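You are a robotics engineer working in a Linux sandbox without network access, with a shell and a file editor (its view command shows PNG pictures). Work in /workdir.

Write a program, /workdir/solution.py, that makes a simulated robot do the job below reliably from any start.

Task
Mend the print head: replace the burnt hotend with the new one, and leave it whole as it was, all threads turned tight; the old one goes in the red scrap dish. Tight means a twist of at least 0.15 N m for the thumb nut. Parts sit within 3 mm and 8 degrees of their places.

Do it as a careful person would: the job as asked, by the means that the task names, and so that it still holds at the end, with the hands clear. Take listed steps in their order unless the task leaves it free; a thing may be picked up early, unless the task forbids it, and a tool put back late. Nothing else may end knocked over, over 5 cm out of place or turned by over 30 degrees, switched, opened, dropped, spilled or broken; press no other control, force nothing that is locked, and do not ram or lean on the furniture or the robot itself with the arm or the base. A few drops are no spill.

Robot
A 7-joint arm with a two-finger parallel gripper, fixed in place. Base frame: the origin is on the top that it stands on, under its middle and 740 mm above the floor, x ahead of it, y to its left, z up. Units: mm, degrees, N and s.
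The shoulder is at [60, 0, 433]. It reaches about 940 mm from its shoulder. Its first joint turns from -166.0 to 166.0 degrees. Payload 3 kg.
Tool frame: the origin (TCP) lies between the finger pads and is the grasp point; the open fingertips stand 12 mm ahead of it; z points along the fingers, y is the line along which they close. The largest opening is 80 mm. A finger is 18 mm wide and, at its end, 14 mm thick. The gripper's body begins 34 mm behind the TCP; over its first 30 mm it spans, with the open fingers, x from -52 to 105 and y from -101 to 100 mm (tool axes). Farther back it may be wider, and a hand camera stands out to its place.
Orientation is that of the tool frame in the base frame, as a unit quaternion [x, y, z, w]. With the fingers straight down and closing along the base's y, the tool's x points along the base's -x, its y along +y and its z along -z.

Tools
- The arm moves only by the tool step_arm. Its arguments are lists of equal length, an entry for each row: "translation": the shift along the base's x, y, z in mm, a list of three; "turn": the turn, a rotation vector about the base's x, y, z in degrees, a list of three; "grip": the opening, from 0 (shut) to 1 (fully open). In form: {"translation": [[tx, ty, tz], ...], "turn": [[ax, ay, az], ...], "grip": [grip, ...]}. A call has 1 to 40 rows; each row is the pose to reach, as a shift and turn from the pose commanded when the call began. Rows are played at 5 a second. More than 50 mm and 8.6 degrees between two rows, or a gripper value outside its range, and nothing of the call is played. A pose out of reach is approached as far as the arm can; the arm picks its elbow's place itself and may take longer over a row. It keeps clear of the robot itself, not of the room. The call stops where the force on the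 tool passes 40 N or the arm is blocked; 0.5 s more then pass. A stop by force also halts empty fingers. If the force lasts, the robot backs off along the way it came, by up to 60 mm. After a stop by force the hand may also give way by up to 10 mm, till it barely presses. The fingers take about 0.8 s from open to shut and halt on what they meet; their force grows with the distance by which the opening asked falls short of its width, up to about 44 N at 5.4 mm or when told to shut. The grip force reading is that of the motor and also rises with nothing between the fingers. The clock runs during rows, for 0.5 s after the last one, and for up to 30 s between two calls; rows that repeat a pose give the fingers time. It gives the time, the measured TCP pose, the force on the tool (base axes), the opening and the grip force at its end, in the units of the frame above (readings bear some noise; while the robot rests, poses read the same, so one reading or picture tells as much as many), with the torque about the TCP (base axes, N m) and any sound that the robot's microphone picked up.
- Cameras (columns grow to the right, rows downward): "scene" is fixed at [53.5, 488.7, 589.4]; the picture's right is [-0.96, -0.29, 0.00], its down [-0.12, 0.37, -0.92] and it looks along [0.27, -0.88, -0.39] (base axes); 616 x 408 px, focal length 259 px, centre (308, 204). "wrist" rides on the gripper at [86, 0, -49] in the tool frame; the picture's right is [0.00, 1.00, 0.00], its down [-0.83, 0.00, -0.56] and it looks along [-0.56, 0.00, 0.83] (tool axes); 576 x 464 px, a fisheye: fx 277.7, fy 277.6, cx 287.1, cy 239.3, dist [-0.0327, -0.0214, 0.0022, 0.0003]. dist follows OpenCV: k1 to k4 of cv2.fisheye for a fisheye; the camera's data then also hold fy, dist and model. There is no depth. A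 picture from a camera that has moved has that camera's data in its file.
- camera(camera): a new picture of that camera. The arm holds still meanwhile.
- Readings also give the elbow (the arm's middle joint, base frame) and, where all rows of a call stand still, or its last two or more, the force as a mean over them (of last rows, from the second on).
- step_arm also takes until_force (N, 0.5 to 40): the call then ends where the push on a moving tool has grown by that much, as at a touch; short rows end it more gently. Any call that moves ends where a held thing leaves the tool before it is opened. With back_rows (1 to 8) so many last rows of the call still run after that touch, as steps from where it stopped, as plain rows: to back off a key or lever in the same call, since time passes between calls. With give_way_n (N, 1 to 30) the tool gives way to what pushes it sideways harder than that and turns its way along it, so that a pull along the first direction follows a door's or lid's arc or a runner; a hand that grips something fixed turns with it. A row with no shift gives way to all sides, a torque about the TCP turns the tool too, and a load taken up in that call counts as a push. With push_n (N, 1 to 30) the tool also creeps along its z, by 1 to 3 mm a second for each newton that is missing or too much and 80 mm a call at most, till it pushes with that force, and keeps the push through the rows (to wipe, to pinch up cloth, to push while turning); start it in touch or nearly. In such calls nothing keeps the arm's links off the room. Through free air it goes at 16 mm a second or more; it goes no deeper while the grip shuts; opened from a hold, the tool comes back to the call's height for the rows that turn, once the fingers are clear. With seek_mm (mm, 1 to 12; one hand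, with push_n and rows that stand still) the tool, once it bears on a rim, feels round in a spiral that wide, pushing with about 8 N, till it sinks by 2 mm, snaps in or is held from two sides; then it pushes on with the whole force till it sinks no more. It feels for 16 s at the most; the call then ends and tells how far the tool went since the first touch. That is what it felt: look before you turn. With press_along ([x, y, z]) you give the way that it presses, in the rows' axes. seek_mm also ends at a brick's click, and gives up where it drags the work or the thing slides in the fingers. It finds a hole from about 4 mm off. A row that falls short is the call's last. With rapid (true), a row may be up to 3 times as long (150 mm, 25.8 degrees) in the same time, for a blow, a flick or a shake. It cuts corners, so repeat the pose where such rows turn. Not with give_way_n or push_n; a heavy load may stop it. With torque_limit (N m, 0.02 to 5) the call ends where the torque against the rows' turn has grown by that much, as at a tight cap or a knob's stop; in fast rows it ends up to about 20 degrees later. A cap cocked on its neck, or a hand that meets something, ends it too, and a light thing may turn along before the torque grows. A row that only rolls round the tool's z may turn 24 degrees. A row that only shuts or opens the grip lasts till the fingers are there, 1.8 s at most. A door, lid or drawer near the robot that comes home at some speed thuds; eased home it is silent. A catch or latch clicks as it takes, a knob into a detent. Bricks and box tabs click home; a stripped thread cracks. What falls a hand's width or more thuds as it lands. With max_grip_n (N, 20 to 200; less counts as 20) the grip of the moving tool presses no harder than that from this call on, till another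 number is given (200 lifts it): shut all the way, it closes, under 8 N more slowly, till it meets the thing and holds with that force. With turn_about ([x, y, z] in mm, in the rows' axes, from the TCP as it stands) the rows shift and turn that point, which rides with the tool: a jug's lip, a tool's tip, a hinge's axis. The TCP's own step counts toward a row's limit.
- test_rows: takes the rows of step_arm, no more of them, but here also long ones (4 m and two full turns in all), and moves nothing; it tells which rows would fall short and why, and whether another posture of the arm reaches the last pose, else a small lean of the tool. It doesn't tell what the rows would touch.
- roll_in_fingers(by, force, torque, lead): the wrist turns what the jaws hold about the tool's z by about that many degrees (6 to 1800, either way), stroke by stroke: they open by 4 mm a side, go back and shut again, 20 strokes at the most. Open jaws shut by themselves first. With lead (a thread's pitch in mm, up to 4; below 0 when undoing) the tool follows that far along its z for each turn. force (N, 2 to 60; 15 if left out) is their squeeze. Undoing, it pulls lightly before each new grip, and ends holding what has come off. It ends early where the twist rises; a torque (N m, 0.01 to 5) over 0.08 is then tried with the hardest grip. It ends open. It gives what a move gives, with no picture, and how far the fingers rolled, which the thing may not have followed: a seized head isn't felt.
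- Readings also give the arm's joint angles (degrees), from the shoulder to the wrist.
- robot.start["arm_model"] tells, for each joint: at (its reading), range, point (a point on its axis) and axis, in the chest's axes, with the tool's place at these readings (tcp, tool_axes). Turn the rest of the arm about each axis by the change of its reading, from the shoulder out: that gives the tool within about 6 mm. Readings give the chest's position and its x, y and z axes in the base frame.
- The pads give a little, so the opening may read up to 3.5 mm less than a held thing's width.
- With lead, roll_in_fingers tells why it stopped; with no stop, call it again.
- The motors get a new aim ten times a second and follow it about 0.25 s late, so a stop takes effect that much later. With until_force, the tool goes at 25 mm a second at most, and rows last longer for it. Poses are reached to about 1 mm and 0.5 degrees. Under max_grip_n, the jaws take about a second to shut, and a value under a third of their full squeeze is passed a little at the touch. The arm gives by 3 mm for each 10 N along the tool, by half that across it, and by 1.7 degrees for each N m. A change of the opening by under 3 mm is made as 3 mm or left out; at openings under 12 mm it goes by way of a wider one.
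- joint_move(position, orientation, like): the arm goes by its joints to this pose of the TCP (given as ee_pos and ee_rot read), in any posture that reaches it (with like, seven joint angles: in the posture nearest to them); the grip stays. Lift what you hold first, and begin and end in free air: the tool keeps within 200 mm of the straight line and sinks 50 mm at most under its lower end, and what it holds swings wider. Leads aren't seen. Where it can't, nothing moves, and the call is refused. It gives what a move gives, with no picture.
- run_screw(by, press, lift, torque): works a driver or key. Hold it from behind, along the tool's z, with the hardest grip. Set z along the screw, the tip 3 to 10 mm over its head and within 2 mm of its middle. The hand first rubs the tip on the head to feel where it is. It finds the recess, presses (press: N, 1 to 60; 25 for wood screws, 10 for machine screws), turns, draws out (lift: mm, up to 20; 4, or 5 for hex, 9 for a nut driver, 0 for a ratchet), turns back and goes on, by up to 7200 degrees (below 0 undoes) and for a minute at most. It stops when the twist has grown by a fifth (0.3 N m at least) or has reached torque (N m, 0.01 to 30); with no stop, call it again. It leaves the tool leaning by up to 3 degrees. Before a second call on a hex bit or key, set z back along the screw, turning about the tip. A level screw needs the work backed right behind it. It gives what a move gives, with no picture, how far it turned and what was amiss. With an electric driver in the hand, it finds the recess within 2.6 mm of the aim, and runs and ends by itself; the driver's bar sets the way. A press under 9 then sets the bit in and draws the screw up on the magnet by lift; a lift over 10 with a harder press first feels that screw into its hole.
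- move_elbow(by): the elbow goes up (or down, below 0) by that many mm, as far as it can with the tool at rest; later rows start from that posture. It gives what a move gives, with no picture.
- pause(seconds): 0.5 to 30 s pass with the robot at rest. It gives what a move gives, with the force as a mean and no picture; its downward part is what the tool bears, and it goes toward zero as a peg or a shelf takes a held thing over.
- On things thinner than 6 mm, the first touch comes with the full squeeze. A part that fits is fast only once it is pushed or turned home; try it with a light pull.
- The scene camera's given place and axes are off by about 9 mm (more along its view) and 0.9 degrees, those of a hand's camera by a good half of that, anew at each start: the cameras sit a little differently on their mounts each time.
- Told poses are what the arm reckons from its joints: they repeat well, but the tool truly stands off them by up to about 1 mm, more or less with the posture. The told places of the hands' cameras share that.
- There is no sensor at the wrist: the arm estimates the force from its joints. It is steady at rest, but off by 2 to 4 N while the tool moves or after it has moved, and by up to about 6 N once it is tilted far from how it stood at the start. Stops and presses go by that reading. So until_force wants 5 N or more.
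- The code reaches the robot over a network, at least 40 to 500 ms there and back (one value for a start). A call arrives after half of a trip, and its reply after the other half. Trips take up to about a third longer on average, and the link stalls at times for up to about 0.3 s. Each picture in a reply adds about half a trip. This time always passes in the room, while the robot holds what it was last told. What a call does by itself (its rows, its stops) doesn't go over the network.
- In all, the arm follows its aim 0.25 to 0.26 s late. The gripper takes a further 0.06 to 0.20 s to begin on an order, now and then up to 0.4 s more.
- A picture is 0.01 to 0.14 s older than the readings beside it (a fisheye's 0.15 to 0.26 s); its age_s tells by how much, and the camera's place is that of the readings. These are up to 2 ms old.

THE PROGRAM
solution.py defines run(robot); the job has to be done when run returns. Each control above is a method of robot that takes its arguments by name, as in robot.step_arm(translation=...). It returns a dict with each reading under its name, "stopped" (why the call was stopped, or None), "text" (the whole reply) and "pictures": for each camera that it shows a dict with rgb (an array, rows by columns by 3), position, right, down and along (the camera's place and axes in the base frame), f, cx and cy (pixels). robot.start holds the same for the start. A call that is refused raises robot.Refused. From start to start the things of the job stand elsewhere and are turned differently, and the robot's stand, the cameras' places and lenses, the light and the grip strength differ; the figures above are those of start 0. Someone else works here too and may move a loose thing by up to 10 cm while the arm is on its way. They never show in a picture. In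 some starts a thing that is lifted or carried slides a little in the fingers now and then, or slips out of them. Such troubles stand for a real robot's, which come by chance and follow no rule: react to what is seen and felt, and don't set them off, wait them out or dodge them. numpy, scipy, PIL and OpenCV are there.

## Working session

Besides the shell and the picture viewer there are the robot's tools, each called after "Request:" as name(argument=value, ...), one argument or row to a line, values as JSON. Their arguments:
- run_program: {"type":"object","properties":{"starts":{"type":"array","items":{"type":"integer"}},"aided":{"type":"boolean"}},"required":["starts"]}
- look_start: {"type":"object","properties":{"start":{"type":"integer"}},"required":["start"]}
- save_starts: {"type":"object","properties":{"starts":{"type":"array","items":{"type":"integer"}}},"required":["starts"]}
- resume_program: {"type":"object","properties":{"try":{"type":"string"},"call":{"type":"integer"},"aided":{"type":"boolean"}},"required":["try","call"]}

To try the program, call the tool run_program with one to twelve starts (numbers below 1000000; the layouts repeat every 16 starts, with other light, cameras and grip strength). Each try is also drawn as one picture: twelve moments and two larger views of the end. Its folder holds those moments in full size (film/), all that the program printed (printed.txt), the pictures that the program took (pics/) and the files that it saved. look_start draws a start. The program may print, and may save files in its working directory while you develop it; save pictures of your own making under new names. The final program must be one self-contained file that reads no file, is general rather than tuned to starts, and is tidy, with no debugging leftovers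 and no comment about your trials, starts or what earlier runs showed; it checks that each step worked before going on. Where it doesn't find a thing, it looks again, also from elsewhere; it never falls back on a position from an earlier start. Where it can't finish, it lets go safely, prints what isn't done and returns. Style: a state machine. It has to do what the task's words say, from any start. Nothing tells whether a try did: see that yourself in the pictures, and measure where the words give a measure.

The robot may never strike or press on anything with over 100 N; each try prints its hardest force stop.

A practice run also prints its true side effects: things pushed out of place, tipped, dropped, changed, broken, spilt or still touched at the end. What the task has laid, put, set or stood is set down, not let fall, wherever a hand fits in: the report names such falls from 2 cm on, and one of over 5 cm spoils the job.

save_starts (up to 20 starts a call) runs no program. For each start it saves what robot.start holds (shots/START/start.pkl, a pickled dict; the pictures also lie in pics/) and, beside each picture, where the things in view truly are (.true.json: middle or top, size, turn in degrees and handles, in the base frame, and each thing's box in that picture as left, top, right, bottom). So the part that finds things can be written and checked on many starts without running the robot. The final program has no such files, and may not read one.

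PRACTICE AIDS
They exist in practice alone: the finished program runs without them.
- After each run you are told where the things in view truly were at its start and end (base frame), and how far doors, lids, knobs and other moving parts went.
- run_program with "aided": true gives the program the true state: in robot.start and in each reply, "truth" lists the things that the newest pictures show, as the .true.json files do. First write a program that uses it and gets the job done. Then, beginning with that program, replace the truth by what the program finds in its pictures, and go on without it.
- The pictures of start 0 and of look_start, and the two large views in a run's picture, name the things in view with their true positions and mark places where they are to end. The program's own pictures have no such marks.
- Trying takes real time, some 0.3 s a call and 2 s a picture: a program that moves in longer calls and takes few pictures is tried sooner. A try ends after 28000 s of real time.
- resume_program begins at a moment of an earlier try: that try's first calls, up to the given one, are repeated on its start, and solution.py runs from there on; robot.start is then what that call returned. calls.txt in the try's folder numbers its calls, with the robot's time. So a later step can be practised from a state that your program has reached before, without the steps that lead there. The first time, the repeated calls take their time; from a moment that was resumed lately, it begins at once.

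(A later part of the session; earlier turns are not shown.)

```bash
cd /workdir/dev; cat p2_vision.py
```

```text
# ---------------------------------------------------------------- pictures

OTHER = 100                 # added to the colour codes of other bodies in a painted picture


def grown(mask, pixels):
    return cv2.dilate(mask.view(np.uint8), np.ones((2 * pixels + 1,) * 2, np.uint8)).view(bool)


def middle_of(mask):
    moments = cv2.moments(mask.view(np.uint8), True)
    return np.array([moments["m10"], moments["m01"]]) / max(moments["m00"], 1)


def blobs(mask, least_area):
    """The largest patches of a mask, with small gaps closed."""
    labels, _ = ndimage.label(~grown(~grown(mask, 2), 2))
    areas = np.bincount(labels.ravel())[1:]
    return [labels == i + 1 for i in np.argsort(-areas)[:8] if areas[i] >= least_area]


class View:
    """A wrist picture, with the pose and the opening of the tool that took it."""

    FIELD = 1.02                    # the lens shows this many radians around its axis
    PALM_X, PALM_Z = 30.0, -31.0    # the edge of the gripper's body that bounds the view

    def __init__(self, picture, tool, opening, mount):
        self.lens = picture
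        self.tool = tool
        self.fingers = (finger_model(round(opening)), tool)
        self.told = np.eye(4)
        self.told[:3] = np.column_stack(
            [picture[key] for key in ("right", "down", "along", "position")])
        self.frame = self.told @ mount
        rgb = picture["rgb"].astype(np.float32)
        self.brightness = np.percentile(rgb.max(2), 70)
        self.image = cv2.GaussianBlur(rgb, (0, 0), 0.6) * np.float32(150 / max(self.brightness, 10))
        self.shape = rgb.shape[:2]

    @property
    def eye(self):
        return self.frame[:3, 3]

    def _bent(self, angle):
        k, square = self.lens["dist"], angle * angle
        return angle * (1 + square * (k[0] + square * (k[1] + square * (k[2] + square * k[3]))))

    def project(self, points):
        x, y, z = np.moveaxis((np.asarray(points, float) - self.eye) @ self.frame[:3, :3], -1, 0)
        radius = np.maximum(np.hypot(x, y), 1e-9)
        scale = self._bent(np.minimum(np.arctan2(radius, z), 1.5)) / radius
        return np.stack([self.lens["cx"] + self.lens["f"] * x * scale,
                         self.lens["cy"] + self.lens["fy"] * y * scale], -1)

    def slopes(self, points):
        """How the points' pixels move with the points."""
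        pixels = self.project(points)
        return np.stack([self.project(points + 0.01 * axis) - pixels for axis in np.eye(3)], -1) * 100

    def rays(self, pixels):
        pixels = np.asarray(pixels, float)
        x = (pixels[..., 0] - self.lens["cx"]) / self.lens["f"]
        y = (pixels[..., 1] - self.lens["cy"]) / self.lens["fy"]
        radius = np.maximum(np.hypot(x, y), 1e-9)
        angles = np.linspace(0, 1.5, 600)
        angle = np.interp(radius, self._bent(angles), angles)
        local = np.stack([x / radius * np.sin(angle), y / radius * np.sin(angle), np.cos(angle)], -1)
        return local @ self.frame[:3, :3].T

    def at_height(self, pixels, height):
        """Where the pixels' rays come down to a level plane."""
        rays = self.rays(pixels)
        return self.eye + rays * (height - self.eye[2]) / np.minimum(rays[..., 2:], -1e-3)

    def in_field(self, points):
        """Which points lie in the picture and not behind the gripper's body."""
        sight = points - self.eye
        sight = sight / np.linalg.norm(sight, axis=-1, keepdims=True)
        pixels = self.project(points)
        eye = carry(inverse(self.tool), self.eye)
        palm_normal = self.tool[:3, :3] @ (self.PALM_Z - eye[2], 0, eye[0] - self.PALM_X)
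        return ((sight @ self.frame[:3, 2] > np.cos(self.FIELD)) & (sight @ palm_normal > 0)
                & (pixels > 3).all(-1) & (pixels < np.array(self.shape[::-1]) - 4).all(-1))

    def hidden(self, points, bodies):
        """Which points lie behind the fingers or behind one of the (model, pose) bodies."""
        return behind(points, self.eye, [self.fingers, *bodies])

    def paint(self, bodies, others=()):
        """The colour codes that the bodies should show; the high and near solids come on top."""
        layers = []
        for offset, group in ((0, bodies), (OTHER, others)):
            for model, frame in group:
                corners = carry(frame, model.corners)
                outlines = np.split((self.project(corners) * 16).astype(np.int32),
                                    model.first_corners[1:])
                low = np.minimum.reduceat(corners, model.first_corners)
                high = np.maximum.reduceat(corners, model.first_corners)
                ranks = high[:, 2] - np.linalg.norm(((low + high) / 2 - self.eye)[:, :2], axis=1) / 2
                layers += zip(ranks, [solid.code + offset for solid in model.solids], outlines)
        canvas = np.zeros(self.shape, np.uint8)
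        for _, code, outline in sorted(layers, key=lambda layer: layer[0]):
            cv2.fillConvexPoly(canvas, cv2.convexHull(outline), code, shift=4)
        return canvas

    def sample(self, pixels):
        pixels = pixels.astype(np.float32)
        return cv2.remap(self.image, pixels[..., 0], pixels[..., 1], cv2.INTER_CUBIC)

    def valid(self):
        """The pixels that show the room rather than the hand or the lens's rim."""
        grid = np.dstack(np.meshgrid(np.arange(self.shape[1]), np.arange(self.shape[0])))
        return self.in_field(self.eye + self.rays(grid) * 100) & (self.paint([self.fingers]) == 0)

    def colours(self):
        """Masks of the table and of the parts' colours, judged against the table's hue."""
        smooth = cv2.GaussianBlur(self.image, (0, 0), 0.8)
        red, green, blue = np.moveaxis(np.log(smooth + 6), -1, 0)
        value = smooth.max(2)
        warm, sandy = red - green, green - blue
        lit = self.valid & (value > 22)
        brown = lit & (warm > 0.05) & (warm < 0.6) & (sandy > 0.05) & (sandy < 0.75) & (value > 60)
        if brown.sum() > 2000:
            warm, sandy = warm - np.median(warm[brown]), sandy - np.median(sandy[brown])
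        else:
            lit &= False
        return {
            "table": lit & (np.abs(warm) < 0.17) & (sandy > -0.18) & (sandy < 0.35),
            "red": lit & (warm > 0.45) & (sandy < 0.12),
            "orange": lit & (warm > 0.22) & (sandy > 0.14) & (warm + sandy > 0.48),
            "yellow": lit & (warm < 0.1) & (sandy > 0.42) & (value > 35),
            "blue": lit & (warm + sandy < -1.15),
            "black": self.valid & (value < 60),
        }


def behind(points, eye, bodies):
    """Which points one of the (model, pose) bodies hides from the eye."""
    hidden = np.zeros(len(points), bool)
    for model, frame in bodies:
        back = inverse(frame)
        hidden |= model.hides(carry(back, points), carry(back, eye))
    return hidden


# ---------------------------------------------------------------- fitting models to edges

EDGE_NOISE = 1.0            # pixels; generous, as neighbouring edge points err together


def find_edges(view, points, tangents, reach):
    """Search across projected model edges for edges in the picture.

    Gives each edge's offset in pixels, its weight (0 where none was found), and how the
    offset changes when the point moves.
    """
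    slopes = view.slopes(points)
    along = np.einsum("nij,nj->ni", slopes, tangents)
    length = np.linalg.norm(along, axis=1)
    along /= np.maximum(length, 1e-9)[:, None]
    across = np.column_stack([-along[:, 1], along[:, 0]])
    steps = np.arange(-reach - 1, reach + 1.01, 0.25)
    line = view.project(points)[:, None] + across[:, None] * steps[None, :, None]
    profile = sum(view.sample(line + side * along[:, None]) for side in (-1, 0, 1)) / 3
    contrast = np.linalg.norm(profile[:, 4:] - profile[:, :-4], axis=2)
    before, middle, after = contrast[:, :-2], contrast[:, 1:-1], contrast[:, 2:]
    steps = steps[3:-3]
    merit = ((middle >= before) & (middle > after)) * middle * np.exp(-(steps / reach) ** 2 / 0.72)
    best = np.arange(len(points)), merit.argmax(1)
    bend = np.minimum(before[best] - 2 * middle[best] + after[best], -1e-6)
    offset = steps[best[1]] + 0.125 * (before[best] - after[best]) / bend
    found = (merit[best] > 0) & (middle[best] > 6) & (length > 0.25 * np.median(length))
    weight = found * np.minimum(1, middle[best] / 20)
    return np.where(found, offset, 0), weight, np.einsum("ni,nij->nj", across, slopes)


def match_edges(view, bodies, others, reach):
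    """The bodies' edge points that show in a view, with what find_edges gives for them."""
    points, tangents = [], []
    for i, (model, frame) in enumerate(bodies):
        index = model.edges_seen(carry(inverse(frame), view.eye))
        own = carry(frame, model.points[index])
        shown = view.in_field(own) & ~view.hidden(own, [*bodies[:i], *bodies[i + 1:], *others])
        points.append(own[shown])
        tangents.append(model.tangents[index][shown] @ frame[:3, :3].T)
    points = np.vstack(points)
    if not len(points):
        return points, np.zeros(0), np.zeros(0), points
    return points, *find_edges(view, points, np.vstack(tangents), reach)


def match_patches(view, bodies, reach):
    """Like match_edges, for the middles of the coloured patches: rough, but from afar."""
    painted = view.paint(bodies)
    points, offsets = [], []
    for colour in ("yellow", "blue", "orange"):
        expected = (painted == COLOURS.index(colour)) & view.valid
        seen = view.colours[colour] & grown(expected, reach)
        if expected.sum() > 30 and seen.sum() > 0.25 * expected.sum():
            points.append(view.at_height(middle_of(expected), 68))
            offsets.append(middle_of(seen) - middle_of(expected))
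    points = np.reshape(points, (-1, 3))
    return (np.repeat(points, 2, 0), np.ravel(offsets), np.ones(2 * len(points)),
            view.slopes(points).reshape(-1, 3))


def robust_step(rows, offsets, weights, stiffness, drift, reach):
    """A weighted least squares step that ignores stray edges and respects a prior."""
    step = np.zeros(rows.shape[1])
    for _ in range(6):
        trust = (weights / EDGE_NOISE) ** 2 / (1 + ((offsets - rows @ step) / (reach / 4)) ** 2)
        step = np.linalg.solve(rows.T @ (rows * trust[:, None]) + np.diag(stiffness),
                               rows.T @ (trust * offsets) - stiffness * drift)
    return step


def support_of(rows, offsets, weights, step):
    """The share of a model's visible edges that the picture confirms after a step."""
    return np.sum((weights > 0) * np.exp(-((offsets - rows @ step) / 0.8) ** 2)) / max(len(rows), 30)


def align(views, model, frame, slack, others, axes=np.eye(3)):
    """Fit a model's pose to the edges in some views; gives the pose and its support.

    The slack tells how far it may shift along the axes and turn about them.
    """
    stiffness, drift = 1 / np.square(slack), np.zeros(6)
    for reach in (4, 3, 2, 1.5, 1.5):
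        matches = [match_edges(view, [(model, frame)], others, reach) for view in views]
        points, offsets, weights, slopes = map(np.concatenate, zip(*matches))
        pivot = carry(frame, model.middle)
        rows = np.hstack([slopes @ axes, np.radians(np.cross(points - pivot, slopes)) @ axes])
        step = robust_step(rows, offsets, weights, stiffness, drift, reach)
        frame = nudged(frame, np.concatenate([axes @ step[:3], axes @ step[3:]]), pivot)
        drift += step
    return frame, support_of(rows, offsets, weights, step)


def whole_head(head):
    """The bodies of the assembled print head."""
    kinds = (HOTEND_KIND, CLAMP_KIND, NUT_KIND, DUCT_KIND)
    return [(CARRIAGE, head)] + [(kind.model, head @ kind.seat) for kind in kinds]


def calibrate(views, head):
    """Fit the whole head's pose and the camera's seat on the hand to several views together.

    Each view may also be a little off in place, as the arm is. Gives the head, the camera's
    true pose in its told one, and the views' edge support.
    """
    count = 12 + 3 * len(views)
    slack = [20, 20, 0.01, 0.01, 0.01, 20] + [5, 5, 5, 0.7, 0.7, 0.7] + [0.15] * (count - 12)
    stiffness, drift, mount = 1 / np.square(slack), np.zeros(count), np.eye(4)
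    for reach in (40, 30, 20, 10, 8, 6, 5, 4, 3, 2, 2, 1.5, 1.5):
        blocks = []
        for number, view in enumerate(views):
            own = slice(12 + 3 * number, 15 + 3 * number)
            view.frame = shifted(view.told @ mount, drift[own])
            points, offsets, weights, slopes = (
                match_patches(view, whole_head(head), reach) if reach > 10
                else match_edges(view, whole_head(head), [], reach))
            rows = np.zeros((len(points), count))
            rows[:, :3], rows[:, own] = slopes, -slopes
            rows[:, 3:6] = np.radians(np.cross(points - head[:3, 3], slopes))
            rows[:, 6:9] = -slopes @ view.frame[:3, :3]
            rows[:, 9:12] = -np.radians(np.cross(points - view.eye, slopes)) @ view.frame[:3, :3]
            blocks.append((rows, offsets, weights))
        step = robust_step(*map(np.concatenate, zip(*blocks)), stiffness, drift, reach)
        head = nudged(head, step[:6], head[:3, 3])
        mount = mount @ pose(*step[6:9], turn=step[9:12])
        drift += step
    for view in views:
        view.frame = view.told @ mount
    return head, mount, [support_of(*part, step) for part in blocks]


# ---------------------------------------------------------------- finding things

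def share(mask, region):
    return np.count_nonzero(mask & region) / max(np.count_nonzero(region), 1)


def spot_head(view):
    """The rough pose of the assembled head, or None. A drawing of it has no table round it."""
    best, best_score = None, 0.4
    for blob in blobs(view.colours["yellow"], 30):
        nut = view.at_height(middle_of(blob), NUT_KIND.seat[2, 3] + NUT.middle[2])
        if np.linalg.norm(nut - view.eye) > 700:
            continue
        for yaw in range(0, 360, 6):
            head = pose(*nut[:2], 0, yaw) @ pose(*-NUT_KIND.seat[:2, 3])
            painted = view.paint(whole_head(head))
            shares = [share(view.colours[colour], painted == COLOURS.index(colour))
                      for colour in ("yellow", "blue", "orange", "black")]
            around = grown(painted > 0, 16) & ~grown(painted > 0, 6) & view.valid
            score = np.prod(shares) ** 0.25 * min(1, share(view.colours["table"], around) / 0.5)
            if score > best_score:
                best, best_score = head, score
    return best


def agreement(views, kind, frame, others):
    """How well the colours in the views agree with a thing in a pose, from 0 to 1."""
    code = COLOURS.index(kind.colour)
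    scores = []
    for view in views:
        painted, seen = view.paint([(kind.model, frame)], others), view.colours[kind.colour]
        body = (painted > 0) & (painted < OTHER) & view.valid
        expected = (painted == code) & view.valid
        missing = expected & ~seen
        stray = seen & grown(body, 25) & ~expected & ~grown(painted == code + OTHER, 4)
        hits = np.count_nonzero(expected & seen)
        faults = (np.count_nonzero(missing) - 0.7 * np.count_nonzero(missing & view.colours["black"])
                  + np.count_nonzero(stray)
                  + 0.5 * np.count_nonzero(body & ~expected & view.colours["table"]))
        scores.append(hits / max(hits + faults, 40))
    return np.mean(scores)


def climb(views, kind, frame, steps, others, axes=np.eye(3)):
    """Move a pose along the axes, and turn it about them, while the colours agree better."""
    score = agreement(views, kind, frame, others)
    moves = [sign * row for row in np.diag(steps) if row.any() for sign in (1, -1)]
    for scale in (1, 1, 0.5, 0.5, 0.25, 0.25):
        for move in moves:
            step = scale * np.concatenate([axes @ move[:3], axes @ move[3:]])
            for _ in range(6):
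                moved = nudged(frame, step, carry(frame, kind.model.middle))
                moved_score = agreement(views, kind, moved, others)
                if moved_score <= score + 1e-3:
                    break
                frame, score = moved, moved_score
    return frame


@dataclass
class Sighting:
    """A pose in which a thing was seen, and how well its edges and colours bear that out."""

    frame: np.ndarray
    support: float
    agreement: float

    @property
    def merit(self):
        """All else being equal, a thing is taken to be upright."""
        return self.support + self.agreement + 0.1 * (lean(self.frame) < 30)

    @property
    def sure(self):
        return self.agreement > 0.5 and self.support + self.agreement > 0.85


def best_fit(views, kind, starts, slack, others, axes=np.eye(3)):
    """The best of the edge fits from several first guesses, and from poses that look alike."""
    def best_from(guesses):
        fits = [align(views, kind.model, guess, slack, others, axes) for guess in guesses]
        return max((Sighting(frame, support, agreement(views, kind, frame, others))
                    for frame, support in fits), key=lambda sighting: sighting.merit)

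    best = best_from(starts)
    for _ in range(3 if kind.lookalikes else 0):
        rival = best_from([best.frame @ change for change in kind.lookalikes])
        if rival.merit < best.merit + 0.01:
            break
        best = rival
    return best


LEVEL = (5, 5, 0.3, 0.05, 0.05, 10)     # the slack of a thing that lies on a known surface
LOOSE = (4, 4, 4, 8, 8, 8)              # of a thing that may lie any way
FIRM = (1, 1, 0.4, 0.3, 0.3, 0.5)       # of a thing that sits as expected, in the tool's axes
SLID = (3, 1, 3, 1, 8, 1.5)             # of a thing that has slid between the fingers


def fit_loose(views, kind, expected, others):
    """The sighting of a thing that lies near an expected pose."""
    rough = climb(views, kind, expected, (2, 2, 2, 4, 4, 4), others)
    return best_fit(views, kind, [expected, rough], LOOSE, others)


def fit_held(view, kind, expected, others):
    """The sighting of a thing in the fingers, which may have slid from an expected pose."""
    axes = view.tool[:3, :3]
    firm = best_fit([view], kind, [expected], FIRM, others, axes)
    rough = climb([view], kind, expected, (2, 0, 2, 0, 5, 0), others, axes)
    slid = best_fit([view], kind, [expected, rough], SLID, others, axes)
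    LOG.note("firm", LOG.rel(expected, firm.frame), firm.support, firm.agreement, "slid", LOG.rel(expected, slid.frame), slid.support, slid.agreement)  # dev
    return slid if slid.merit > firm.merit + 0.1 else firm


def is_bare(view, place, bodies):
    """Whether a view shows nothing but table round a place, as far as the bodies let it."""
    points = place + np.vstack([np.column_stack([radius * ring(24), np.zeros(24)])
                                for radius in (8, 16, 24, 32, 40, 48)])
    points = points[view.in_field(points) & ~view.hidden(points, bodies)]
    column, row = np.round(view.project(points)).astype(int).T
    return len(points) > 50 and view.colours["table"][row, column].mean() > 0.93


def spot(view, kind, others, expected=None, levels=(0,)):
    """The best sighting of a thing at rest on a surface at one of the levels, or None."""
    taken = grown(view.paint(others) == COLOURS.index(kind.colour), 4)
    guesses = []
    for blob in blobs(view.colours[kind.colour] & ~taken, 40):
        pixel = middle_of(blob)
        for level, rest in itertools.product(levels, kind.rests):
            height = carry(kind.lying(0, 0, level, 0, rest), kind.model.middle)[2]
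            place = view.at_height(pixel, height)
            distance = np.linalg.norm(place - view.eye)
            area = np.count_nonzero(blob) * (distance / view.lens["f"] / kind.model.radius) ** 2
            if distance > 800 or not 0.15 < area < 4:
                continue
            for yaw in range(0, 360 if any(rest) else 360 // kind.symmetry, 15):
                frame = kind.lying(*place[:2], level, yaw, rest)
                own = view.paint([(kind.model, frame)]) == COLOURS.index(kind.colour)
                frame = shifted(frame, place - view.at_height(middle_of(own), height))
                guesses.append((agreement([view], kind, frame, others), frame))
    guesses.sort(key=lambda guess: -guess[0])
    guesses = guesses[:4] + [guess for guess in guesses[4:] if lean(guess[1]) < 5][:1]
    starts = [climb([view], kind, frame, (3, 3, 0, 0, 0, 6), others)
              for score, frame in guesses if score > 0.25]
    if expected is not None:
        starts.append(expected)
    return best_fit([view], kind, starts, LEVEL, others) if starts else None


class Ground:
    """A map of the table: where it is bare, and where something unknown stands on it."""

    CELL = 5.0
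    HALF = 110

    def __init__(self, centre):
        self.corner = centre[:2] - self.HALF * self.CELL
        cells = np.dstack(np.mgrid[:2 * self.HALF, :2 * self.HALF]) * self.CELL + self.corner
        self.points = np.dstack([cells, np.zeros(cells.shape[:2])])
        self.votes = np.zeros(cells.shape[:2], int)
        self.to_foreign = self.to_rim = np.zeros(cells.shape[:2])

    def add(self, view, bodies):
        shown = view.in_field(self.points)
        shown &= np.linalg.norm(self.points - view.eye, axis=2) < 2.2 * view.eye[2]
        column, row = np.round(view.project(self.points[shown])).astype(int).T
        table = view.colours["table"]
        known = grown((view.paint([], bodies) > 0) | view.colours["red"], 8)
        self.votes[shown] += (~grown(~table, 1))[row, column]
        self.votes[shown] -= 2 * (view.valid & ~table & ~known)[row, column]
        foreign = ndimage.binary_opening(self.votes < 0, np.ones((6, 6)))
        self.to_foreign = self._distance_to(self._distance_to(foreign) <= 60) + 60
        self.to_rim = self._distance_to(~ndimage.binary_closing(self.votes > 0))

    def _distance_to(self, mask):
        """Each cell's distance to a mask, negative inside it."""
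        if not mask.any():
            return np.full(mask.shape, self.HALF * self.CELL)
        return self.CELL * (ndimage.distance_transform_edt(~mask)
                            - ndimage.distance_transform_edt(mask))

    def _read(self, field, points):
        cells = (np.atleast_2d(points)[:, :2] - self.corner) / self.CELL
        return ndimage.map_coordinates(field, cells.T, order=1, mode="nearest")

    def room(self, point):
        """How far the bare table reaches round a point."""
        return self._read(self.to_rim, point)[0]

    def gap(self, points):
        """The points' least distance to the unknown things, which are low or lean away."""
        overhang = 0.3 * np.maximum(points[:, 2] - 65, 0)
        return np.min(self._read(self.to_foreign, points) + overhang)
```

```bash
cd /workdir/dev; cat p3_arm.py
```

```text
# ---------------------------------------------------------------- the arm

class Trouble(Exception):
    """A step has not worked."""


class Arm:
    """The robot's controls in terms of tool poses."""

    SPAN = 80.0                 # the largest opening
    REACH = 707.0               # from the shoulder to the wrist, with a little to spare
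    HAND, WRIST = 207.0, 88.0   # the wrist lies this far behind the TCP, and this far aside

    def __init__(self, robot):
        self.robot = robot
        model = robot.start["arm_model"]
        self.shoulder = np.add(robot.start["chest position"], model["point"][1])
        self.roll_middle = np.mean(model["range"][-1])
        self.roll_play = np.ptp(model["range"][-1]) / 2
        self.mount = np.eye(4)
        self.held_width = None
        self._read(robot.start)
        self.aim = self.tool
        self.lens = carry(inverse(self.tool), robot.start["pictures"]["wrist"]["position"])
        self.grip = min(1.0, self.width / self.SPAN)

    def _read(self, reply):
        turn = Rotation.from_quat(reply["ee_rot"]).as_rotvec(degrees=True)
        self.tool = pose(*reply["ee_pos"], turn=turn)
        self.width = reply["width"]
        self.force = np.array(reply["ft_force"])
        self.joints = reply["joint angles"]
        self.stopped = reply["stopped"] or ""
        LOG.call(self, reply)  # dev
        if self.held_width and self.width < self.held_width - 12:
            self.held_width, self.aim = None, self.tool
            raise Trouble("it has slipped out of the fingers")

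    def look(self):
        picture = self.robot.camera(camera="wrist")["pictures"]["wrist"]
        LOG.picture(self, picture)  # dev
        return View(picture, self.tool, self.width, self.mount)

    # -------- what the arm can do

    def bearing_of(self, tool):
        return bearing(tool[:3, 3] - self.shoulder)

    def roll_for(self, tool):
        """How far the last joint has to stand from its middle in a pose."""
        return wrapped(self.bearing_of(tool) - tilt_and_yaw(tool)[1] - self.roll_middle)

    def strain(self, tool):
        """How awkward a pose is: 0 at best, about 1 at the last joint's end, inf out of reach."""
        back = tool[:3, 3] - self.HAND * tool[:3, 2] - self.shoulder
        along = back @ tool[:3, 2]
        aside = np.linalg.norm(back - along * tool[:3, 2]) - self.WRIST
        roll = abs(self.roll_for(tool))
        if np.hypot(along, aside) > self.REACH or aside < 130 or roll > self.roll_play - 12:
            return np.inf
        return (roll / self.roll_play) ** 2

    def with_roll(self, tool, roll):
        """The pose turned about the vertical, so that the last joint stands that far from its middle."""
        return nudged(tool, np.array([0, 0, 0, 0, 0, self.roll_for(tool) - roll]), tool[:3, 3])

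    def path(self, start, goal, step=40.0, unwind=False):
        """Poses on a straight line; with unwind, they turn the way that the last joint allows."""
        (tilt, yaw), (goal_tilt, goal_yaw) = tilt_and_yaw(start), tilt_and_yaw(goal)
        shift, turn = goal[:3, 3] - start[:3, 3], 0
        if unwind:
            turn = (wrapped(self.bearing_of(goal) - self.bearing_of(start))
                    + self.joints[-1] - self.roll_middle - self.roll_for(goal))
        turn += wrapped(goal_yaw - yaw - turn)
        count = int(max(np.linalg.norm(shift) / step,
                        (abs(turn) + 1.5 * np.linalg.norm(goal_tilt - tilt)) / 8)) + 1
        return [pose(*(start[:3, 3] + part * shift), turn=tilt + part * (goal_tilt - tilt))
                @ hand_down(0, 0, 0, yaw + part * turn) for part in np.arange(1, count + 1) / count]

    # -------- moving

    def play(self, poses, **options):
        """Go through the poses; tells whether the last was reached without a stop."""
        for first in range(0, len(poses), 20):
            rows, start = poses[first:first + 20], self.aim
            self.aim = rows[-1]
            self._read(self.robot.step_arm(
                translation=[(row[:3, 3] - start[:3, 3]).tolist() for row in rows],
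                turn=[turn_between(start, row).tolist() for row in rows],
                grip=[self.grip] * len(rows), **options))
            if self.stopped:
                self.aim = self.tool
                return False
        return True

    def move(self, goal, step=40.0, **options):
        """Go straight to a pose and come to rest."""
        self._follow(self.path(self.aim, goal, step), **options)

    def travel(self, goal, step=40.0):
        """Like move, through free air, where the arm's place shows what it is aiming at."""
        self._follow(self.path(self.aim, goal, step, unwind=True))
        step = np.concatenate([(self.tool - self.aim)[:3, 3], turn_between(self.aim, self.tool)])
        self.aim = nudged(self.aim, 0.3 * step, self.aim[:3, 3])

    def _follow(self, path, **options):
        if not self.play(path + path[-1:], **options):
            raise Trouble(f"the arm was held up ({self.stopped})")
        if max(gap_between(self.tool, self.aim)) > 13:
            self.aim = self.tool
            raise Trouble("the arm has fallen short")

    def touches(self, goal, force, step):
        """Feel straight toward a pose; tells whether a push of that force ended the move."""
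        return not self.play(self.path(self.aim, goal, step) + [goal], until_force=force)

    def settle(self, goal):
        """Go to a nearby pose, and make up for what friction in the joints leaves over."""
        self.move(goal, step=5, until_force=12)
        for _ in range(3):
            shift, turn = (goal - self.tool)[:3, 3], turn_between(self.tool, goal)
            if (np.abs(shift) < (0.3, 0.3, 0.6)).all() and (np.abs(turn) < 0.4).all():
                break
            step = np.concatenate([0.6 * shift, 0.5 * turn])
            self.move(nudged(self.aim, step, self.aim[:3, 3]), until_force=12)

    # -------- the fingers

    def open(self, width=SPAN):
        self.held_width = None
        self.grip = min(1.0, width / self.SPAN)
        self.play([self.aim] * 2)

    def shut(self, width):
        """Grip a thing of about that width."""
        self.grip = 0.0
        self.play([self.aim] * 5, max_grip_n=200)
        if not width - 4 < self.width < width + 2.5:
            raise Trouble(f"the fingers have shut to {self.width} mm instead of {width} mm")
        self.held_width = self.width

    def roll(self, by, lead, torque):
        """Turn a nut stroke by stroke; gives the reason why the turning ended."""
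        self.held_width = None
        reply = self.robot.roll_in_fingers(by=by, force=50, lead=lead, torque=torque)
        self._read(reply)
        self.aim, self.grip = self.tool, min(1.0, self.width / self.SPAN)
        return self.stopped
```

```bash
cd /workdir/dev; cat p4_job.py
```

```text
# ---------------------------------------------------------------- planning grips

TILTS = (0, -10, 10, -20, 20, -30, 30, -40, 40, -48, 48)


def cheapest(options, extra_cost):
    """The best of some (cost, option) pairs, given a further cost that is slow to work out."""
    best, least = None, np.inf
    for cost, option in sorted(options, key=lambda pair: pair[0]):
        if cost >= least:
            break
        cost += extra_cost(option)
        if cost < least:
            best, least = option, cost
    return best


@dataclass
class Grip:
    """A pose of the tool on a thing, with the thing's width there and the opening beforehand."""

    tool: np.ndarray
    width: float
    opening: float


def grips_on(kind, frame):
    """The ways to take a thing as it lies, as (cost, grip) pairs.

    The usual grip is the cheapest; then come those from which it is most easily stood upright.
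    """
    for twin in range(kind.symmetry):
        own = frame @ pose(yaw=360 * twin / kind.symmetry)
        tools = []
        if lean(own) < 25:
            tools.append((0.5 * (twin > 0 and kind.symmetry == 2), own @ kind.grip, kind.width))
        for rank, (point, direction, width) in enumerate(kind.pinches):
            across = own[:3, :3] @ direction
            if abs(across[2]) > 0.45:
                continue
            ahead = (across[2] * across - Z_AXIS) / np.sqrt(1 - across[2] ** 2)
            for side, tilt, back in itertools.product((1, -1), TILTS, (2, 6)):
                tool = pose(*carry(own, point))
                tool[:3, :3] = np.column_stack([np.cross(side * across, ahead), side * across, ahead])
                tool = tool @ pose(turn=(0, tilt, 0)) @ pose(z=-back)
                askew = 180 - lean(inverse(tool) @ own)
                tools.append((3 + 0.2 * rank + 0.05 * back + askew / 20 + abs(tilt) / 100, tool, width))
        for cost, tool, width in tools:
            yield cost, Grip(tool, width, min(width + 16, Arm.SPAN))
            yield cost + 0.6, Grip(tool, width, width + 8)


def spiral(pitch, count):
    """Level shifts on a triangular grid, the shortest first."""
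    shifts = [pitch * np.array([a + b / 2, b * 0.866, 0])
              for a, b in itertools.product(range(-3, 4), repeat=2)]
    return sorted(shifts, key=lambda shift: (round(np.linalg.norm(shift), 2), bearing(shift)))[:count]


# ---------------------------------------------------------------- the job

class State(enum.Enum):
    """The job's states. Each is a method of Job that gives the next state."""

    FIND_HEAD = "find_head"
    MEASURE_HEAD = "measure_head"
    SURVEY = "survey"
    CHOOSE = "choose"
    TAKE_OFF = "take_off"
    PICK_UP = "pick_up"
    LIFT = "lift"
    PARK = "park"
    DISCARD = "discard"
    INSERT = "insert"
    TIGHTEN = "tighten"
    VERIFY = "verify"
    INSPECT = "inspect"
    RECOVER = "recover"
    DONE = "done"
    FAILED = "failed"


class Place(enum.Enum):
    SEAT = "on its seat"
    ASKEW = "on the head, but not in place"
    LOOSE = "lying loose"
    DISH = "in the scrap dish"


@dataclass(eq=False)
class Thing:
    """What is known of one thing at present."""

    name: str
    kind: Kind
    place: Place
    frame: np.ndarray = None        # its pose when last seen
    seat: np.ndarray = None         # its pose on the head, as seen from its grip

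    @property
    def body(self):
        return self.kind.model, self.frame


class Job:
    """Strips the head down to the hotend, swaps that, and builds the head up again."""

    CRUISE = 130.0          # at this height of the TCP a held part clears the head
    HIGH = 340.0            # at this height the hand clears all that is on the table
    HOVER = 50.0            # from this far back the hand looks at what it is about to take
    NUT_HEIGHT = 92.0       # the TCP turns the nut here, with the fingertips clear of the clamp
    PITCH = 0.8             # of the nut's thread
    PATIENCE = 6            # how often the work on one part may go wrong

    def __init__(self, robot):
        self.arm = Arm(robot)
        self.old = Thing("burnt hotend", HOTEND_KIND, Place.SEAT)
        self.new = Thing("new hotend", HOTEND_KIND, Place.LOOSE)
        self.clamp = Thing("clamp", CLAMP_KIND, Place.SEAT)
        self.nut = Thing("thumb nut", NUT_KIND, Place.SEAT)
        self.duct = Thing("fan duct", DUCT_KIND, Place.SEAT)
        self.dish = Thing("scrap dish", DISH_KIND, Place.LOOSE)
        self.stack = [self.new, self.clamp, self.nut, self.duct]
        self.head = self.ground = None
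        self.views = []
        self.part = None            # the part in work
        self.purpose = None         # the state in which it is to be put down
        self.hold = None            # its pose in the tool's axes, while it is held
        self.setbacks = collections.Counter()

    def run(self):
        state = State.FIND_HEAD
        while state not in (State.DONE, State.FAILED):
            LOG.state(self, state)  # dev
            try:
                state = getattr(self, state.value)()
            except (Trouble, self.arm.robot.Refused) as trouble:
                print(f"{self.part.name if self.part else 'print head'}, {state.value}: {trouble}")
                self.setbacks[self.part] += 1
                state = State.RECOVER if self.setbacks[self.part] < self.PATIENCE else State.FAILED
                state = LOG.trouble(self, state)  # dev
        if state is State.FAILED:
            self.give_up()
        else:
            print("Done: the new hotend is in, the head is whole, the burnt one is in the dish.")

    # -------- getting about

    def bodies(self, without=None):
        """The (model, pose) pairs of all that is known."""
        things = [thing for thing in (self.old, self.dish, *self.stack)
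                  if thing is not without and thing.frame is not None]
        return [(CARRIAGE, self.head), (UNDERSIDE, self.head)] + [thing.body for thing in things]

    def over_head(self, x, y, z, yaw):
        return self.head @ hand_down(x, y, z, yaw)

    def clearance(self, tool, opening, bodies):
        """The least room round the hand, less what its bulkier parts should keep to spare."""
        gaps = []
        for model, spare in ((finger_model(round(opening)), 0), (PALM, 3)):
            points = carry(tool, model.points)
            gaps += [points[:, 2].min() - spare if spare or points[:, 2].min() < 2 else np.inf,
                     self.ground.gap(points) - spare - 5]
            gaps += [gap_of_bodies((model, tool), body) - spare for body in bodies]
        return min(gaps)

    def crowding(self, tools, opening, bodies):
        """A cost for the hand's nearness to other things in some poses; inf where it would touch."""
        cost = 0.0
        for tool in tools:
            gap = self.clearance(tool, opening, bodies)
            if gap < 1:
                return np.inf
            cost = max(cost, 0.3 * (6 - gap))
        return cost

    def effort(self, tool):
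        """A cost for going to a pose and being there."""
        return self.arm.strain(tool) + abs(self.arm.roll_for(tool) - self.arm.roll_for(self.arm.tool)) / 300

    def go(self, goal):
        """Go up, across and down to a pose; where room is short, turn in front of the head."""
        arm = self.arm
        start, end = lifted_to(arm.aim, self.CRUISE), lifted_to(goal, self.CRUISE)
        if max(gap_between(start, end)) < 8:
            start = end = goal
        stops = [start, end, goal]
        if self.ground and min(self.ground.gap(carry(tool, PALM.corners))
                               for tool in arm.path(start, end, unwind=True)) < 15:
            front = carry(self.head, (0, -60, max(start[2, 3], end[2, 3])))
            stops[1:1] = [shifted(tool, front - tool[:3, 3]) for tool in (start, end)]
        for stop in stops:
            if max(gap_between(arm.aim, stop)) > 0.5:
                arm.travel(stop, step=25 if min(stop[2, 3], arm.aim[2, 3]) < self.CRUISE - 1 else 40)

    def look_from(self, tool):
        self.go(tool)
        return self.arm.look()

    def viewpoints(self, point, height, without):
        """Poses from which the hand can look at a point, the best first, from various sides."""
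        bodies = self.bodies(without)
        targets = point + np.column_stack([25 * ring(8), np.zeros(8)])
        options = []
        for yaw, ahead in itertools.product(range(0, 360, 30), (20, 70)):
            tool = shifted(pose(yaw=yaw) @ hand_down(ahead, 0, height, 0), (*point[:2], 0))
            hidden = behind(targets, carry(tool, self.arm.lens), bodies).mean()
            if self.ground.gap(carry(tool, PALM.corners)) > 15:
                options.append((self.effort(tool) + 4 * hidden + ahead / 300, tool))
        while options and min(cost for cost, _ in options) < np.inf:
            best = min(options, key=lambda option: option[0])[1]
            yield best
            options = [option for option in options if gap_between(option[1], best)[1] > 70]

    # -------- finding things

    def sight(self, thing, view):
        """Look for a thing in a view, and note its pose if it is plainly there."""
        sighting = spot(view, thing.kind, self.bodies(thing), thing.frame)
        LOG.sighting(thing, sighting)  # dev
        if not (sighting and sighting.sure):
            return False
        thing.frame = (sighting.frame if thing.frame is None
                       else thing.kind.twin_nearest(sighting.frame, thing.frame))
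        return True

    def search(self, thing):
        """Find a thing: near its last place, and failing that all round the head."""
        looks = []
        if thing.frame is not None:
            middle = carry(thing.frame, thing.kind.model.middle)
            looks += [(middle, 170 if thing is self.dish else self.CRUISE), (middle, 240)]
        looks += [(carry(self.head, (x, y, 10)), 240) for x, y in (
            (0, 90), (-200, 40), (200, 40), (0, -170), (-220, -170), (220, -170))]
        for point, height in looks:
            for tool in itertools.islice(self.viewpoints(point, height, thing), 2):
                view = self.look_from(tool)
                if self.sight(thing, view):
                    if self.hold is None:
                        self.ground.add(view, self.bodies())
                    return view
        raise Trouble(f"the {thing.name} is not to be seen")

    def measure_hold(self):
        """Find out from a picture how the part sits in the fingers by now."""
        view = self.arm.look()
        sighting = fit_held(view, self.part.kind, view.tool @ self.hold, self.bodies(self.part))
        LOG.held(self, view, sighting)  # dev
        if sighting.sure:
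            self.hold = inverse(view.tool) @ sighting.frame
        return sighting.sure

    # -------- states: taking stock

    def find_head(self):
        """Look over the table from high up, sweeping outward from where the hand is."""
        arm = self.arm
        arm.move(lifted_to(arm.aim, self.HIGH))
        arm.open()
        first = np.clip(arm.bearing_of(arm.tool), -60, 60)
        for turn in (0, 55, -55, 110, -110):
            if abs(first + turn) > 130:
                continue
            view = self.look_from(
                pose(*arm.shoulder[:2], 0, first + turn) @ hand_down(370, 0, self.HIGH, 0))
            self.head = spot_head(view)
            if self.head is not None:
                return State.MEASURE_HEAD
        raise Trouble("it is not to be seen" if view.brightness > 10 else "the pictures are black")

    def measure_head(self):
        """Fit the head, and the camera's seat on the hand, to pictures from five sides."""
        views = [self.look_from(self.over_head(0, -70, 260, 90))]
        self.head = spot_head(views[0])
        if self.head is None:
            raise Trouble("it is not where it seemed to be")
        for place in ((0, -10, 180, 90), (15, -5, 118, 20), (0, 10, 118, 90), (-15, -5, 118, 160)):
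            views.append(self.look_from(self.over_head(*place)))
        self.head, self.arm.mount, supports = calibrate(views, self.head)
        LOG.head(self, supports)  # dev
        if np.mean(supports) < 0.35:
            raise Trouble("its pictures do not agree with each other")
        for thing in (self.old, self.clamp, self.nut, self.duct):
            thing.frame = self.head @ thing.kind.seat
        self.views, self.ground = views, Ground(self.head[:3, 3])
        return State.SURVEY

    def survey(self):
        """Map the table, and make sure that the dish and the new hotend are there."""
        missing = [thing for thing in (self.dish, self.new)
                   if not any(self.sight(thing, view) for view in self.views)]
        for view in self.views:
            self.ground.add(view, self.bodies())
        for thing in missing:
            self.search(thing)
        return State.CHOOSE

    def choose(self):
        """Pick the next part to move: first what is in the way, then the lowest one missing."""
        missing = [part for part in self.stack if part.place is not Place.SEAT]
        if not missing and self.old.place is Place.DISH:
            self.part = None
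            return State.INSPECT
        covering = self.stack[self.stack.index(missing[0]) + 1:] if missing else []
        in_the_way = [part for part in covering if part.place in (Place.SEAT, Place.ASKEW)]
        in_the_way.sort(key=lambda part: part.place is Place.ASKEW)
        if in_the_way:
            self.part, self.purpose = in_the_way[-1], State.PARK
        elif self.old.place is not Place.DISH:
            self.part, self.purpose = self.old, State.DISCARD
        else:
            self.part, self.purpose = missing[0], State.INSERT
        return State.TAKE_OFF if self.part.place is Place.SEAT else State.PICK_UP

    # -------- states: taking a part

    def reach_for(self, grip):
        """From the hovering pose, feel the open fingers down to a grip."""
        self.arm.open(grip.opening)
        if self.arm.touches(grip.tool, 9, step=5):
            raise Trouble("the fingers have met something on their way")

    def take_off(self):
        """Take hold of a part on its seat, and note just how it sits."""
        arm, part, kind = self.arm, self.part, self.part.kind
        tool = part.frame @ kind.grip
        if part is self.nut:
            tool = lifted_to(tool, self.NUT_HEIGHT)
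        self.go(raised(tool, 30))
        self.reach_for(Grip(tool, kind.width, kind.width + 16))
        if part.seat is None and part is not self.old:
            sighting = best_fit([arm.look()], kind, [part.frame], FIRM, self.bodies(part), tool[:3, :3])
            LOG.seat(self, sighting)  # dev
            part.seat = sighting.frame if sighting.sure else part.frame
        if part is self.nut:
            self.unscrew()
        self.hold = inverse(tool) @ part.frame
        arm.shut(kind.width)
        LOG.gripped(self)  # dev
        return State.LIFT

    def roll_nut(self, turns, height, torque):
        """Turn the nut clockwise, or back, in strokes about the middle of the wrist's range."""
        arm = self.arm
        tool = hand_down(*self.nut.seat[:2, 3], height, 0)
        arm.travel(arm.with_roll(tool, -90 * np.sign(turns)))
        return arm.roll(360 * turns, self.PITCH * np.sign(turns), torque)

    def unscrew(self):
        for done in range(0, 12, 2):
            if "come off" in self.roll_nut(-2, self.NUT_HEIGHT + min(done, 4) * self.PITCH, 0.6):
                return
        raise Trouble("it does not come off its thread")

    def plan_grip(self):
        part, bodies = self.part, self.bodies(self.part)
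        grip = cheapest(
            [(cost + self.effort(grip.tool), grip) for cost, grip in grips_on(part.kind, part.frame)],
            lambda grip: self.crowding([grip.tool @ pose(z=-back) for back in (0, 20, self.HOVER)],
                                       grip.opening, bodies))
        if grip is None:
            raise Trouble("the fingers have no room to take it")
        return grip

    def pick_up(self):
        """Find a loose part, look at it from close by until it stays put, and grip it."""
        arm, part = self.arm, self.part
        arm.open()
        self.search(part)
        for _ in range(4):
            before = part.frame
            view = self.look_from(self.plan_grip().tool @ pose(z=-self.HOVER))
            if not self.sight(part, view):
                self.search(part)
            elif max(gap_between(before, part.frame)) < 8:
                break
        else:
            raise Trouble("it looks different each time")
        grip = self.plan_grip()
        self.go(grip.tool @ pose(z=-self.HOVER))
        self.reach_for(grip)
        self.hold = inverse(arm.tool) @ part.frame
        arm.shut(grip.width)
        LOG.gripped(self)  # dev
        return State.LIFT

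    def lift(self):
        """Draw the part straight up, slowly till it is free."""
        arm = self.arm
        self.part.place = Place.LOOSE
        arm.move(raised(arm.aim, 20), step=4)
        arm.move(lifted_to(arm.aim, self.CRUISE), step=25)
        return self.purpose

    # -------- states: putting a part down

    def plan_set_down(self, spots, level, bodies, cost_of):
        """The best pose of the tool for standing the part on one of some (cost, place) spots."""
        kind, opening = self.part.kind, min(self.arm.width + 12, Arm.SPAN)
        options = []
        for tilt, yaw in itertools.product(TILTS, range(0, 360, 15)):
            tool = hand_down(0, 0, 0, bearing(self.head[:3, 0]) + yaw) @ pose(turn=(0, tilt, 0))
            middle = carry(tool @ self.hold, kind.model.middle)
            bottom = carry(tool @ self.hold, kind.model.corners)[:, 2].min()
            tool = shifted(tool, (-middle[0], -middle[1], level - bottom))
            if carry(tool, PALM.corners)[:, 2].min() > level + 4:
                options += [(cost + self.effort(at) + cost_of(at @ self.hold), at)
                            for cost, at in ((cost, shifted(tool, (*xy, 0))) for cost, xy in spots)]

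        def crowding(tool):
            body = kind.model, raised(tool @ self.hold, 4)
            if min(gap_of_bodies(body, other) for other in bodies) < 3:
                return np.inf
            return self.crowding([tool, raised(tool, 30)], opening, bodies)

        tool = cheapest(options, crowding)
        if tool is None:
            raise Trouble("there is no room to put it down")
        return tool

    def set_down(self, tool):
        """Lower the part till it stands, let go and draw back."""
        arm = self.arm
        self.go(raised(tool, 25))
        if not arm.touches(raised(tool, -8), 6, step=2) or arm.tool[2, 3] > tool[2, 3] + 12:
            raise Trouble("it has not come down where it should")
        LOG.down(self, tool)  # dev
        self.let_go()

    def let_go(self):
        arm = self.arm
        self.part.frame, self.hold = arm.tool @ self.hold, None
        arm.open(arm.width + 12)
        arm.move(arm.aim @ pose(z=-30), step=10)

    def park(self):
        """Stand the part on bare table in front of the head, as upright as the hold allows."""
        arm, kind = self.arm, self.part.kind
        bodies = self.bodies(self.part)
        places = [carry(self.head, (x, y, 0)) for x in range(-200, 201, 40) for y in range(-240, -110, 40)]
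        places = [place for place in places if self.ground.room(place) > 50 and all(
            model.distance(carry(inverse(frame), [place + (0, 0, 10)]))[0] > 55 for model, frame in bodies)]
        places.sort(key=lambda place: np.linalg.norm(place - self.head[:3, 3]))

        def cost_of(frame):
            upright = pose(*frame[:3, 3], bearing(frame[:3, 0]))
            return lean(frame) / 8 + min(arm.strain(upright @ kind.grip), 2) + 0.3 * (
                gap_between(upright, self.head)[1] / 90 if kind.symmetry < 24 else 0)

        while places:
            tool = self.plan_set_down([(i / 10, place[:2]) for i, place in enumerate(places[:6])],
                                      0, bodies, cost_of)
            place = carry(tool @ self.hold, kind.model.middle) * (1, 1, 0)
            view = self.look_from(lifted_to(tool, self.CRUISE))
            if is_bare(view, place, [(kind.model, view.tool @ self.hold)]):
                self.set_down(tool)
                return State.CHOOSE
            places = [other for other in places if np.linalg.norm(other - place) > 50]
        raise Trouble("there is no bare place for it")

    def discard(self):
        """Lay the burnt hotend in the dish, once that is seen from right above."""
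        self.search(self.dish)
        for _ in range(4):
            before = self.dish.frame
            spots = [(np.hypot(x, y) / 40, carry(before, (x, y, 0))[:2])
                     for x in (-36, -18, 0, 18, 36) for y in (-22, -11, 0, 11, 22)]
            tool = self.plan_set_down(spots, DISH_FLOOR, self.bodies(self.old),
                                      lambda frame: abs(frame[2, 1]) * 5)
            view = self.look_from(lifted_to(tool, self.CRUISE))
            if not self.sight(self.dish, view):
                self.search(self.dish)
            elif max(gap_between(before, self.dish.frame)) < 4:
                self.set_down(tool)
                self.old.place = Place.DISH
                return State.CHOOSE
        raise Trouble("the dish looks different each time")

    # -------- states: building up

    def insert(self):
        """Bring the part to its seat. If it sits badly in the fingers, take it anew first."""
        arm, part, kind = self.arm, self.part, self.part.kind
        seat = self.head @ kind.seat if part.seat is None else part.seat
        usual = inverse(kind.grip)
        self.hold = kind.twin_nearest(self.hold, usual)
        if gap_between(self.hold, usual)[1] < 12:
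            self.go(raised(seat @ kind.grip, 40))
            if self.measure_hold():
                distance, angle = gap_between(self.hold, usual)
                if distance < 4 and angle < 6:
                    return self.seat_part(seat @ inverse(self.hold))
        return State.PARK

    def seat_part(self, goal):
        part = self.part
        {self.new: self.seat_hotend, self.clamp: self.seat_clamp,
         self.nut: self.start_nut, self.duct: self.seat_duct}[part](goal)
        LOG.seated(self, goal)  # dev
        part.place = Place.ASKEW
        if part is self.nut:
            self.hold = None
            self.arm.open(self.arm.width + 12)
            return State.TIGHTEN
        self.let_go()
        return State.VERIFY

    def height_over(self, goal):
        return self.arm.tool[2, 3] - goal[2, 3]

    def lower_past(self, rim, depth, goals):
        """Try the goals in turn till the part sinks past a rim that high over its seat."""
        arm = self.arm
        for goal in goals:
            arm.settle(raised(goal, rim + 2.5))
            arm.touches(raised(arm.aim, -depth - 4), 7, step=1)
            LOG.tried(self, goal)  # dev
            if self.height_over(goal) < rim - depth / 2:
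                return shifted(goal, (arm.tool - goal)[:3, 3] * (1, 1, 0))
        raise Trouble("it does not go in")

    def seat_hotend(self, goal):
        """Feel for the rib with the hotend's neck, centre the neck on it and lower it."""
        arm, along = self.arm, self.head[:3, 1]
        for shift in (0, 3, -3):
            start = shifted(goal, shift * along)
            arm.settle(raised(start, 8))
            arm.move(raised(arm.aim, -4.8), step=1, until_force=15)
            middle, walls = arm.aim, []
            for side in (1, -1, 1):
                arm.move(shifted(middle, 2.5 * side * along), step=0.7)
                walls.append((arm.tool - start)[:3, 3] @ along)
            LOG.walls(self, start, walls)  # dev
            centre = np.mean(walls[1:]) * along
            arm.move(shifted(middle, centre), step=1)
            if walls[2] - walls[1] < 2.2 and self.height_over(goal) < 4.4:
                arm.touches(raised(arm.aim, -5), 12, step=1)
                if self.height_over(goal) < 1.5:
                    return
        raise Trouble("its neck does not find the rib")

    def seat_clamp(self, goal):
        """Thread the clamp on the stud, then swing it about that till the pin goes in."""
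        goal = self.lower_past(15.3, 3, [shifted(goal, shift) for shift in spiral(1.1, 13)])
        stud = carry(self.head, NUT_KIND.seat[:3, 3])
        goal = self.lower_past(6.6, 3, [nudged(goal, np.array([0, 0, 0, 0, 0, turn]), stud)
                                        for turn in (0, -2, 2, -4, 4)])
        self.arm.touches(raised(goal, -4), 10, step=1)
        if self.height_over(goal) > 1.5:
            raise Trouble("it does not go all the way down")

    def start_nut(self, goal):
        """Press the nut on the stud and turn it a little, till the thread holds a light pull."""
        arm = self.arm
        for shift in spiral(1.2, 13):
            arm.settle(raised(shifted(goal, shift), 10))
            arm.touches(raised(arm.aim, -9), 7, step=1)
            LOG.tried(self, goal)  # dev
            arm.move(raised(arm.tool, -1.5))
            arm.move(nudged(arm.aim, np.array([0, 0, -0.3, 0, 0, -120]), (arm.aim @ self.hold)[:3, 3]))
            pressed = arm.tool
            arm.move(raised(arm.aim, 4.5), step=1)
            LOG.note("pull", self.height_over(pressed), self.height_over(goal), arm.force)  # dev
            if self.height_over(pressed) < 1.3:
                arm.move(pressed)
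                return
            arm.move(raised(arm.aim, 5))
        raise Trouble("its thread does not take")

    def seat_duct(self, goal):
        """Lower the duct between its guides and press it till it snaps home."""
        arm = self.arm
        goal = self.lower_past(3.8, 2.4, [shifted(goal, shift) for shift in spiral(0.9, 13)])
        rest = arm.tool
        for depth in (7, 9, 11):
            arm.move(raised(rest, -depth), step=1)
            LOG.note("press", self.height_over(rest), self.height_over(goal), arm.force)  # dev
            if self.height_over(goal) < 0.2:
                break
        arm.move(raised(arm.tool, -1), step=2)

    def tighten(self):
        """Run the nut down till the twist rises, and try that a second time."""
        tight = 0
        for _ in range(12):
            ended = self.roll_nut(1, self.NUT_HEIGHT + 0.5, 0.3)
            tight = tight + 1 if "rose to the torque" in ended else 0
            if tight == 2:
                self.nut.frame = self.nut.seat
                return State.VERIFY
        raise Trouble("it does not get tight")

    # -------- states: checking

    def head_views(self):
        self.go(lifted_to(self.arm.aim, self.CRUISE))
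        self.arm.open()
        return [self.look_from(self.over_head(*place)) for place in ((0, 10, 118, 90), (15, 0, 118, 10))]

    def check_seat(self, part, views):
        """Measure a part on the head, and note whether it sits right."""
        seat = self.head @ part.kind.seat
        sighting = fit_loose(views, part.kind, seat, self.bodies(part))
        distance, angle = gap_between(part.kind.twin_nearest(sighting.frame, seat), seat)
        LOG.checked(self, part, sighting)  # dev
        if sighting.sure and distance < 1.8 and (angle < 4 or part is self.nut):
            part.place, part.frame = Place.SEAT, seat
        else:
            part.place, part.frame = Place.ASKEW, sighting.frame
            raise Trouble(f"the {part.name} does not sit right")

    def verify(self):
        self.check_seat(self.part, self.head_views())
        return State.CHOOSE

    def inspect(self):
        """Take the hand away."""
        self.go(self.over_head(0, -90, 240, 90))
        return State.DONE

    # -------- states: when something has gone wrong

    def recover(self):
        return State.FAILED

    def give_up(self):
        """Say what is left undone."""
        for thing in (self.old, *self.stack):
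            if thing.place is not (Place.DISH if thing is self.old else Place.SEAT):
                print(f"Not done: the {thing.name} is {thing.place.value}.")


def run(robot):
    Job(robot).run()
```

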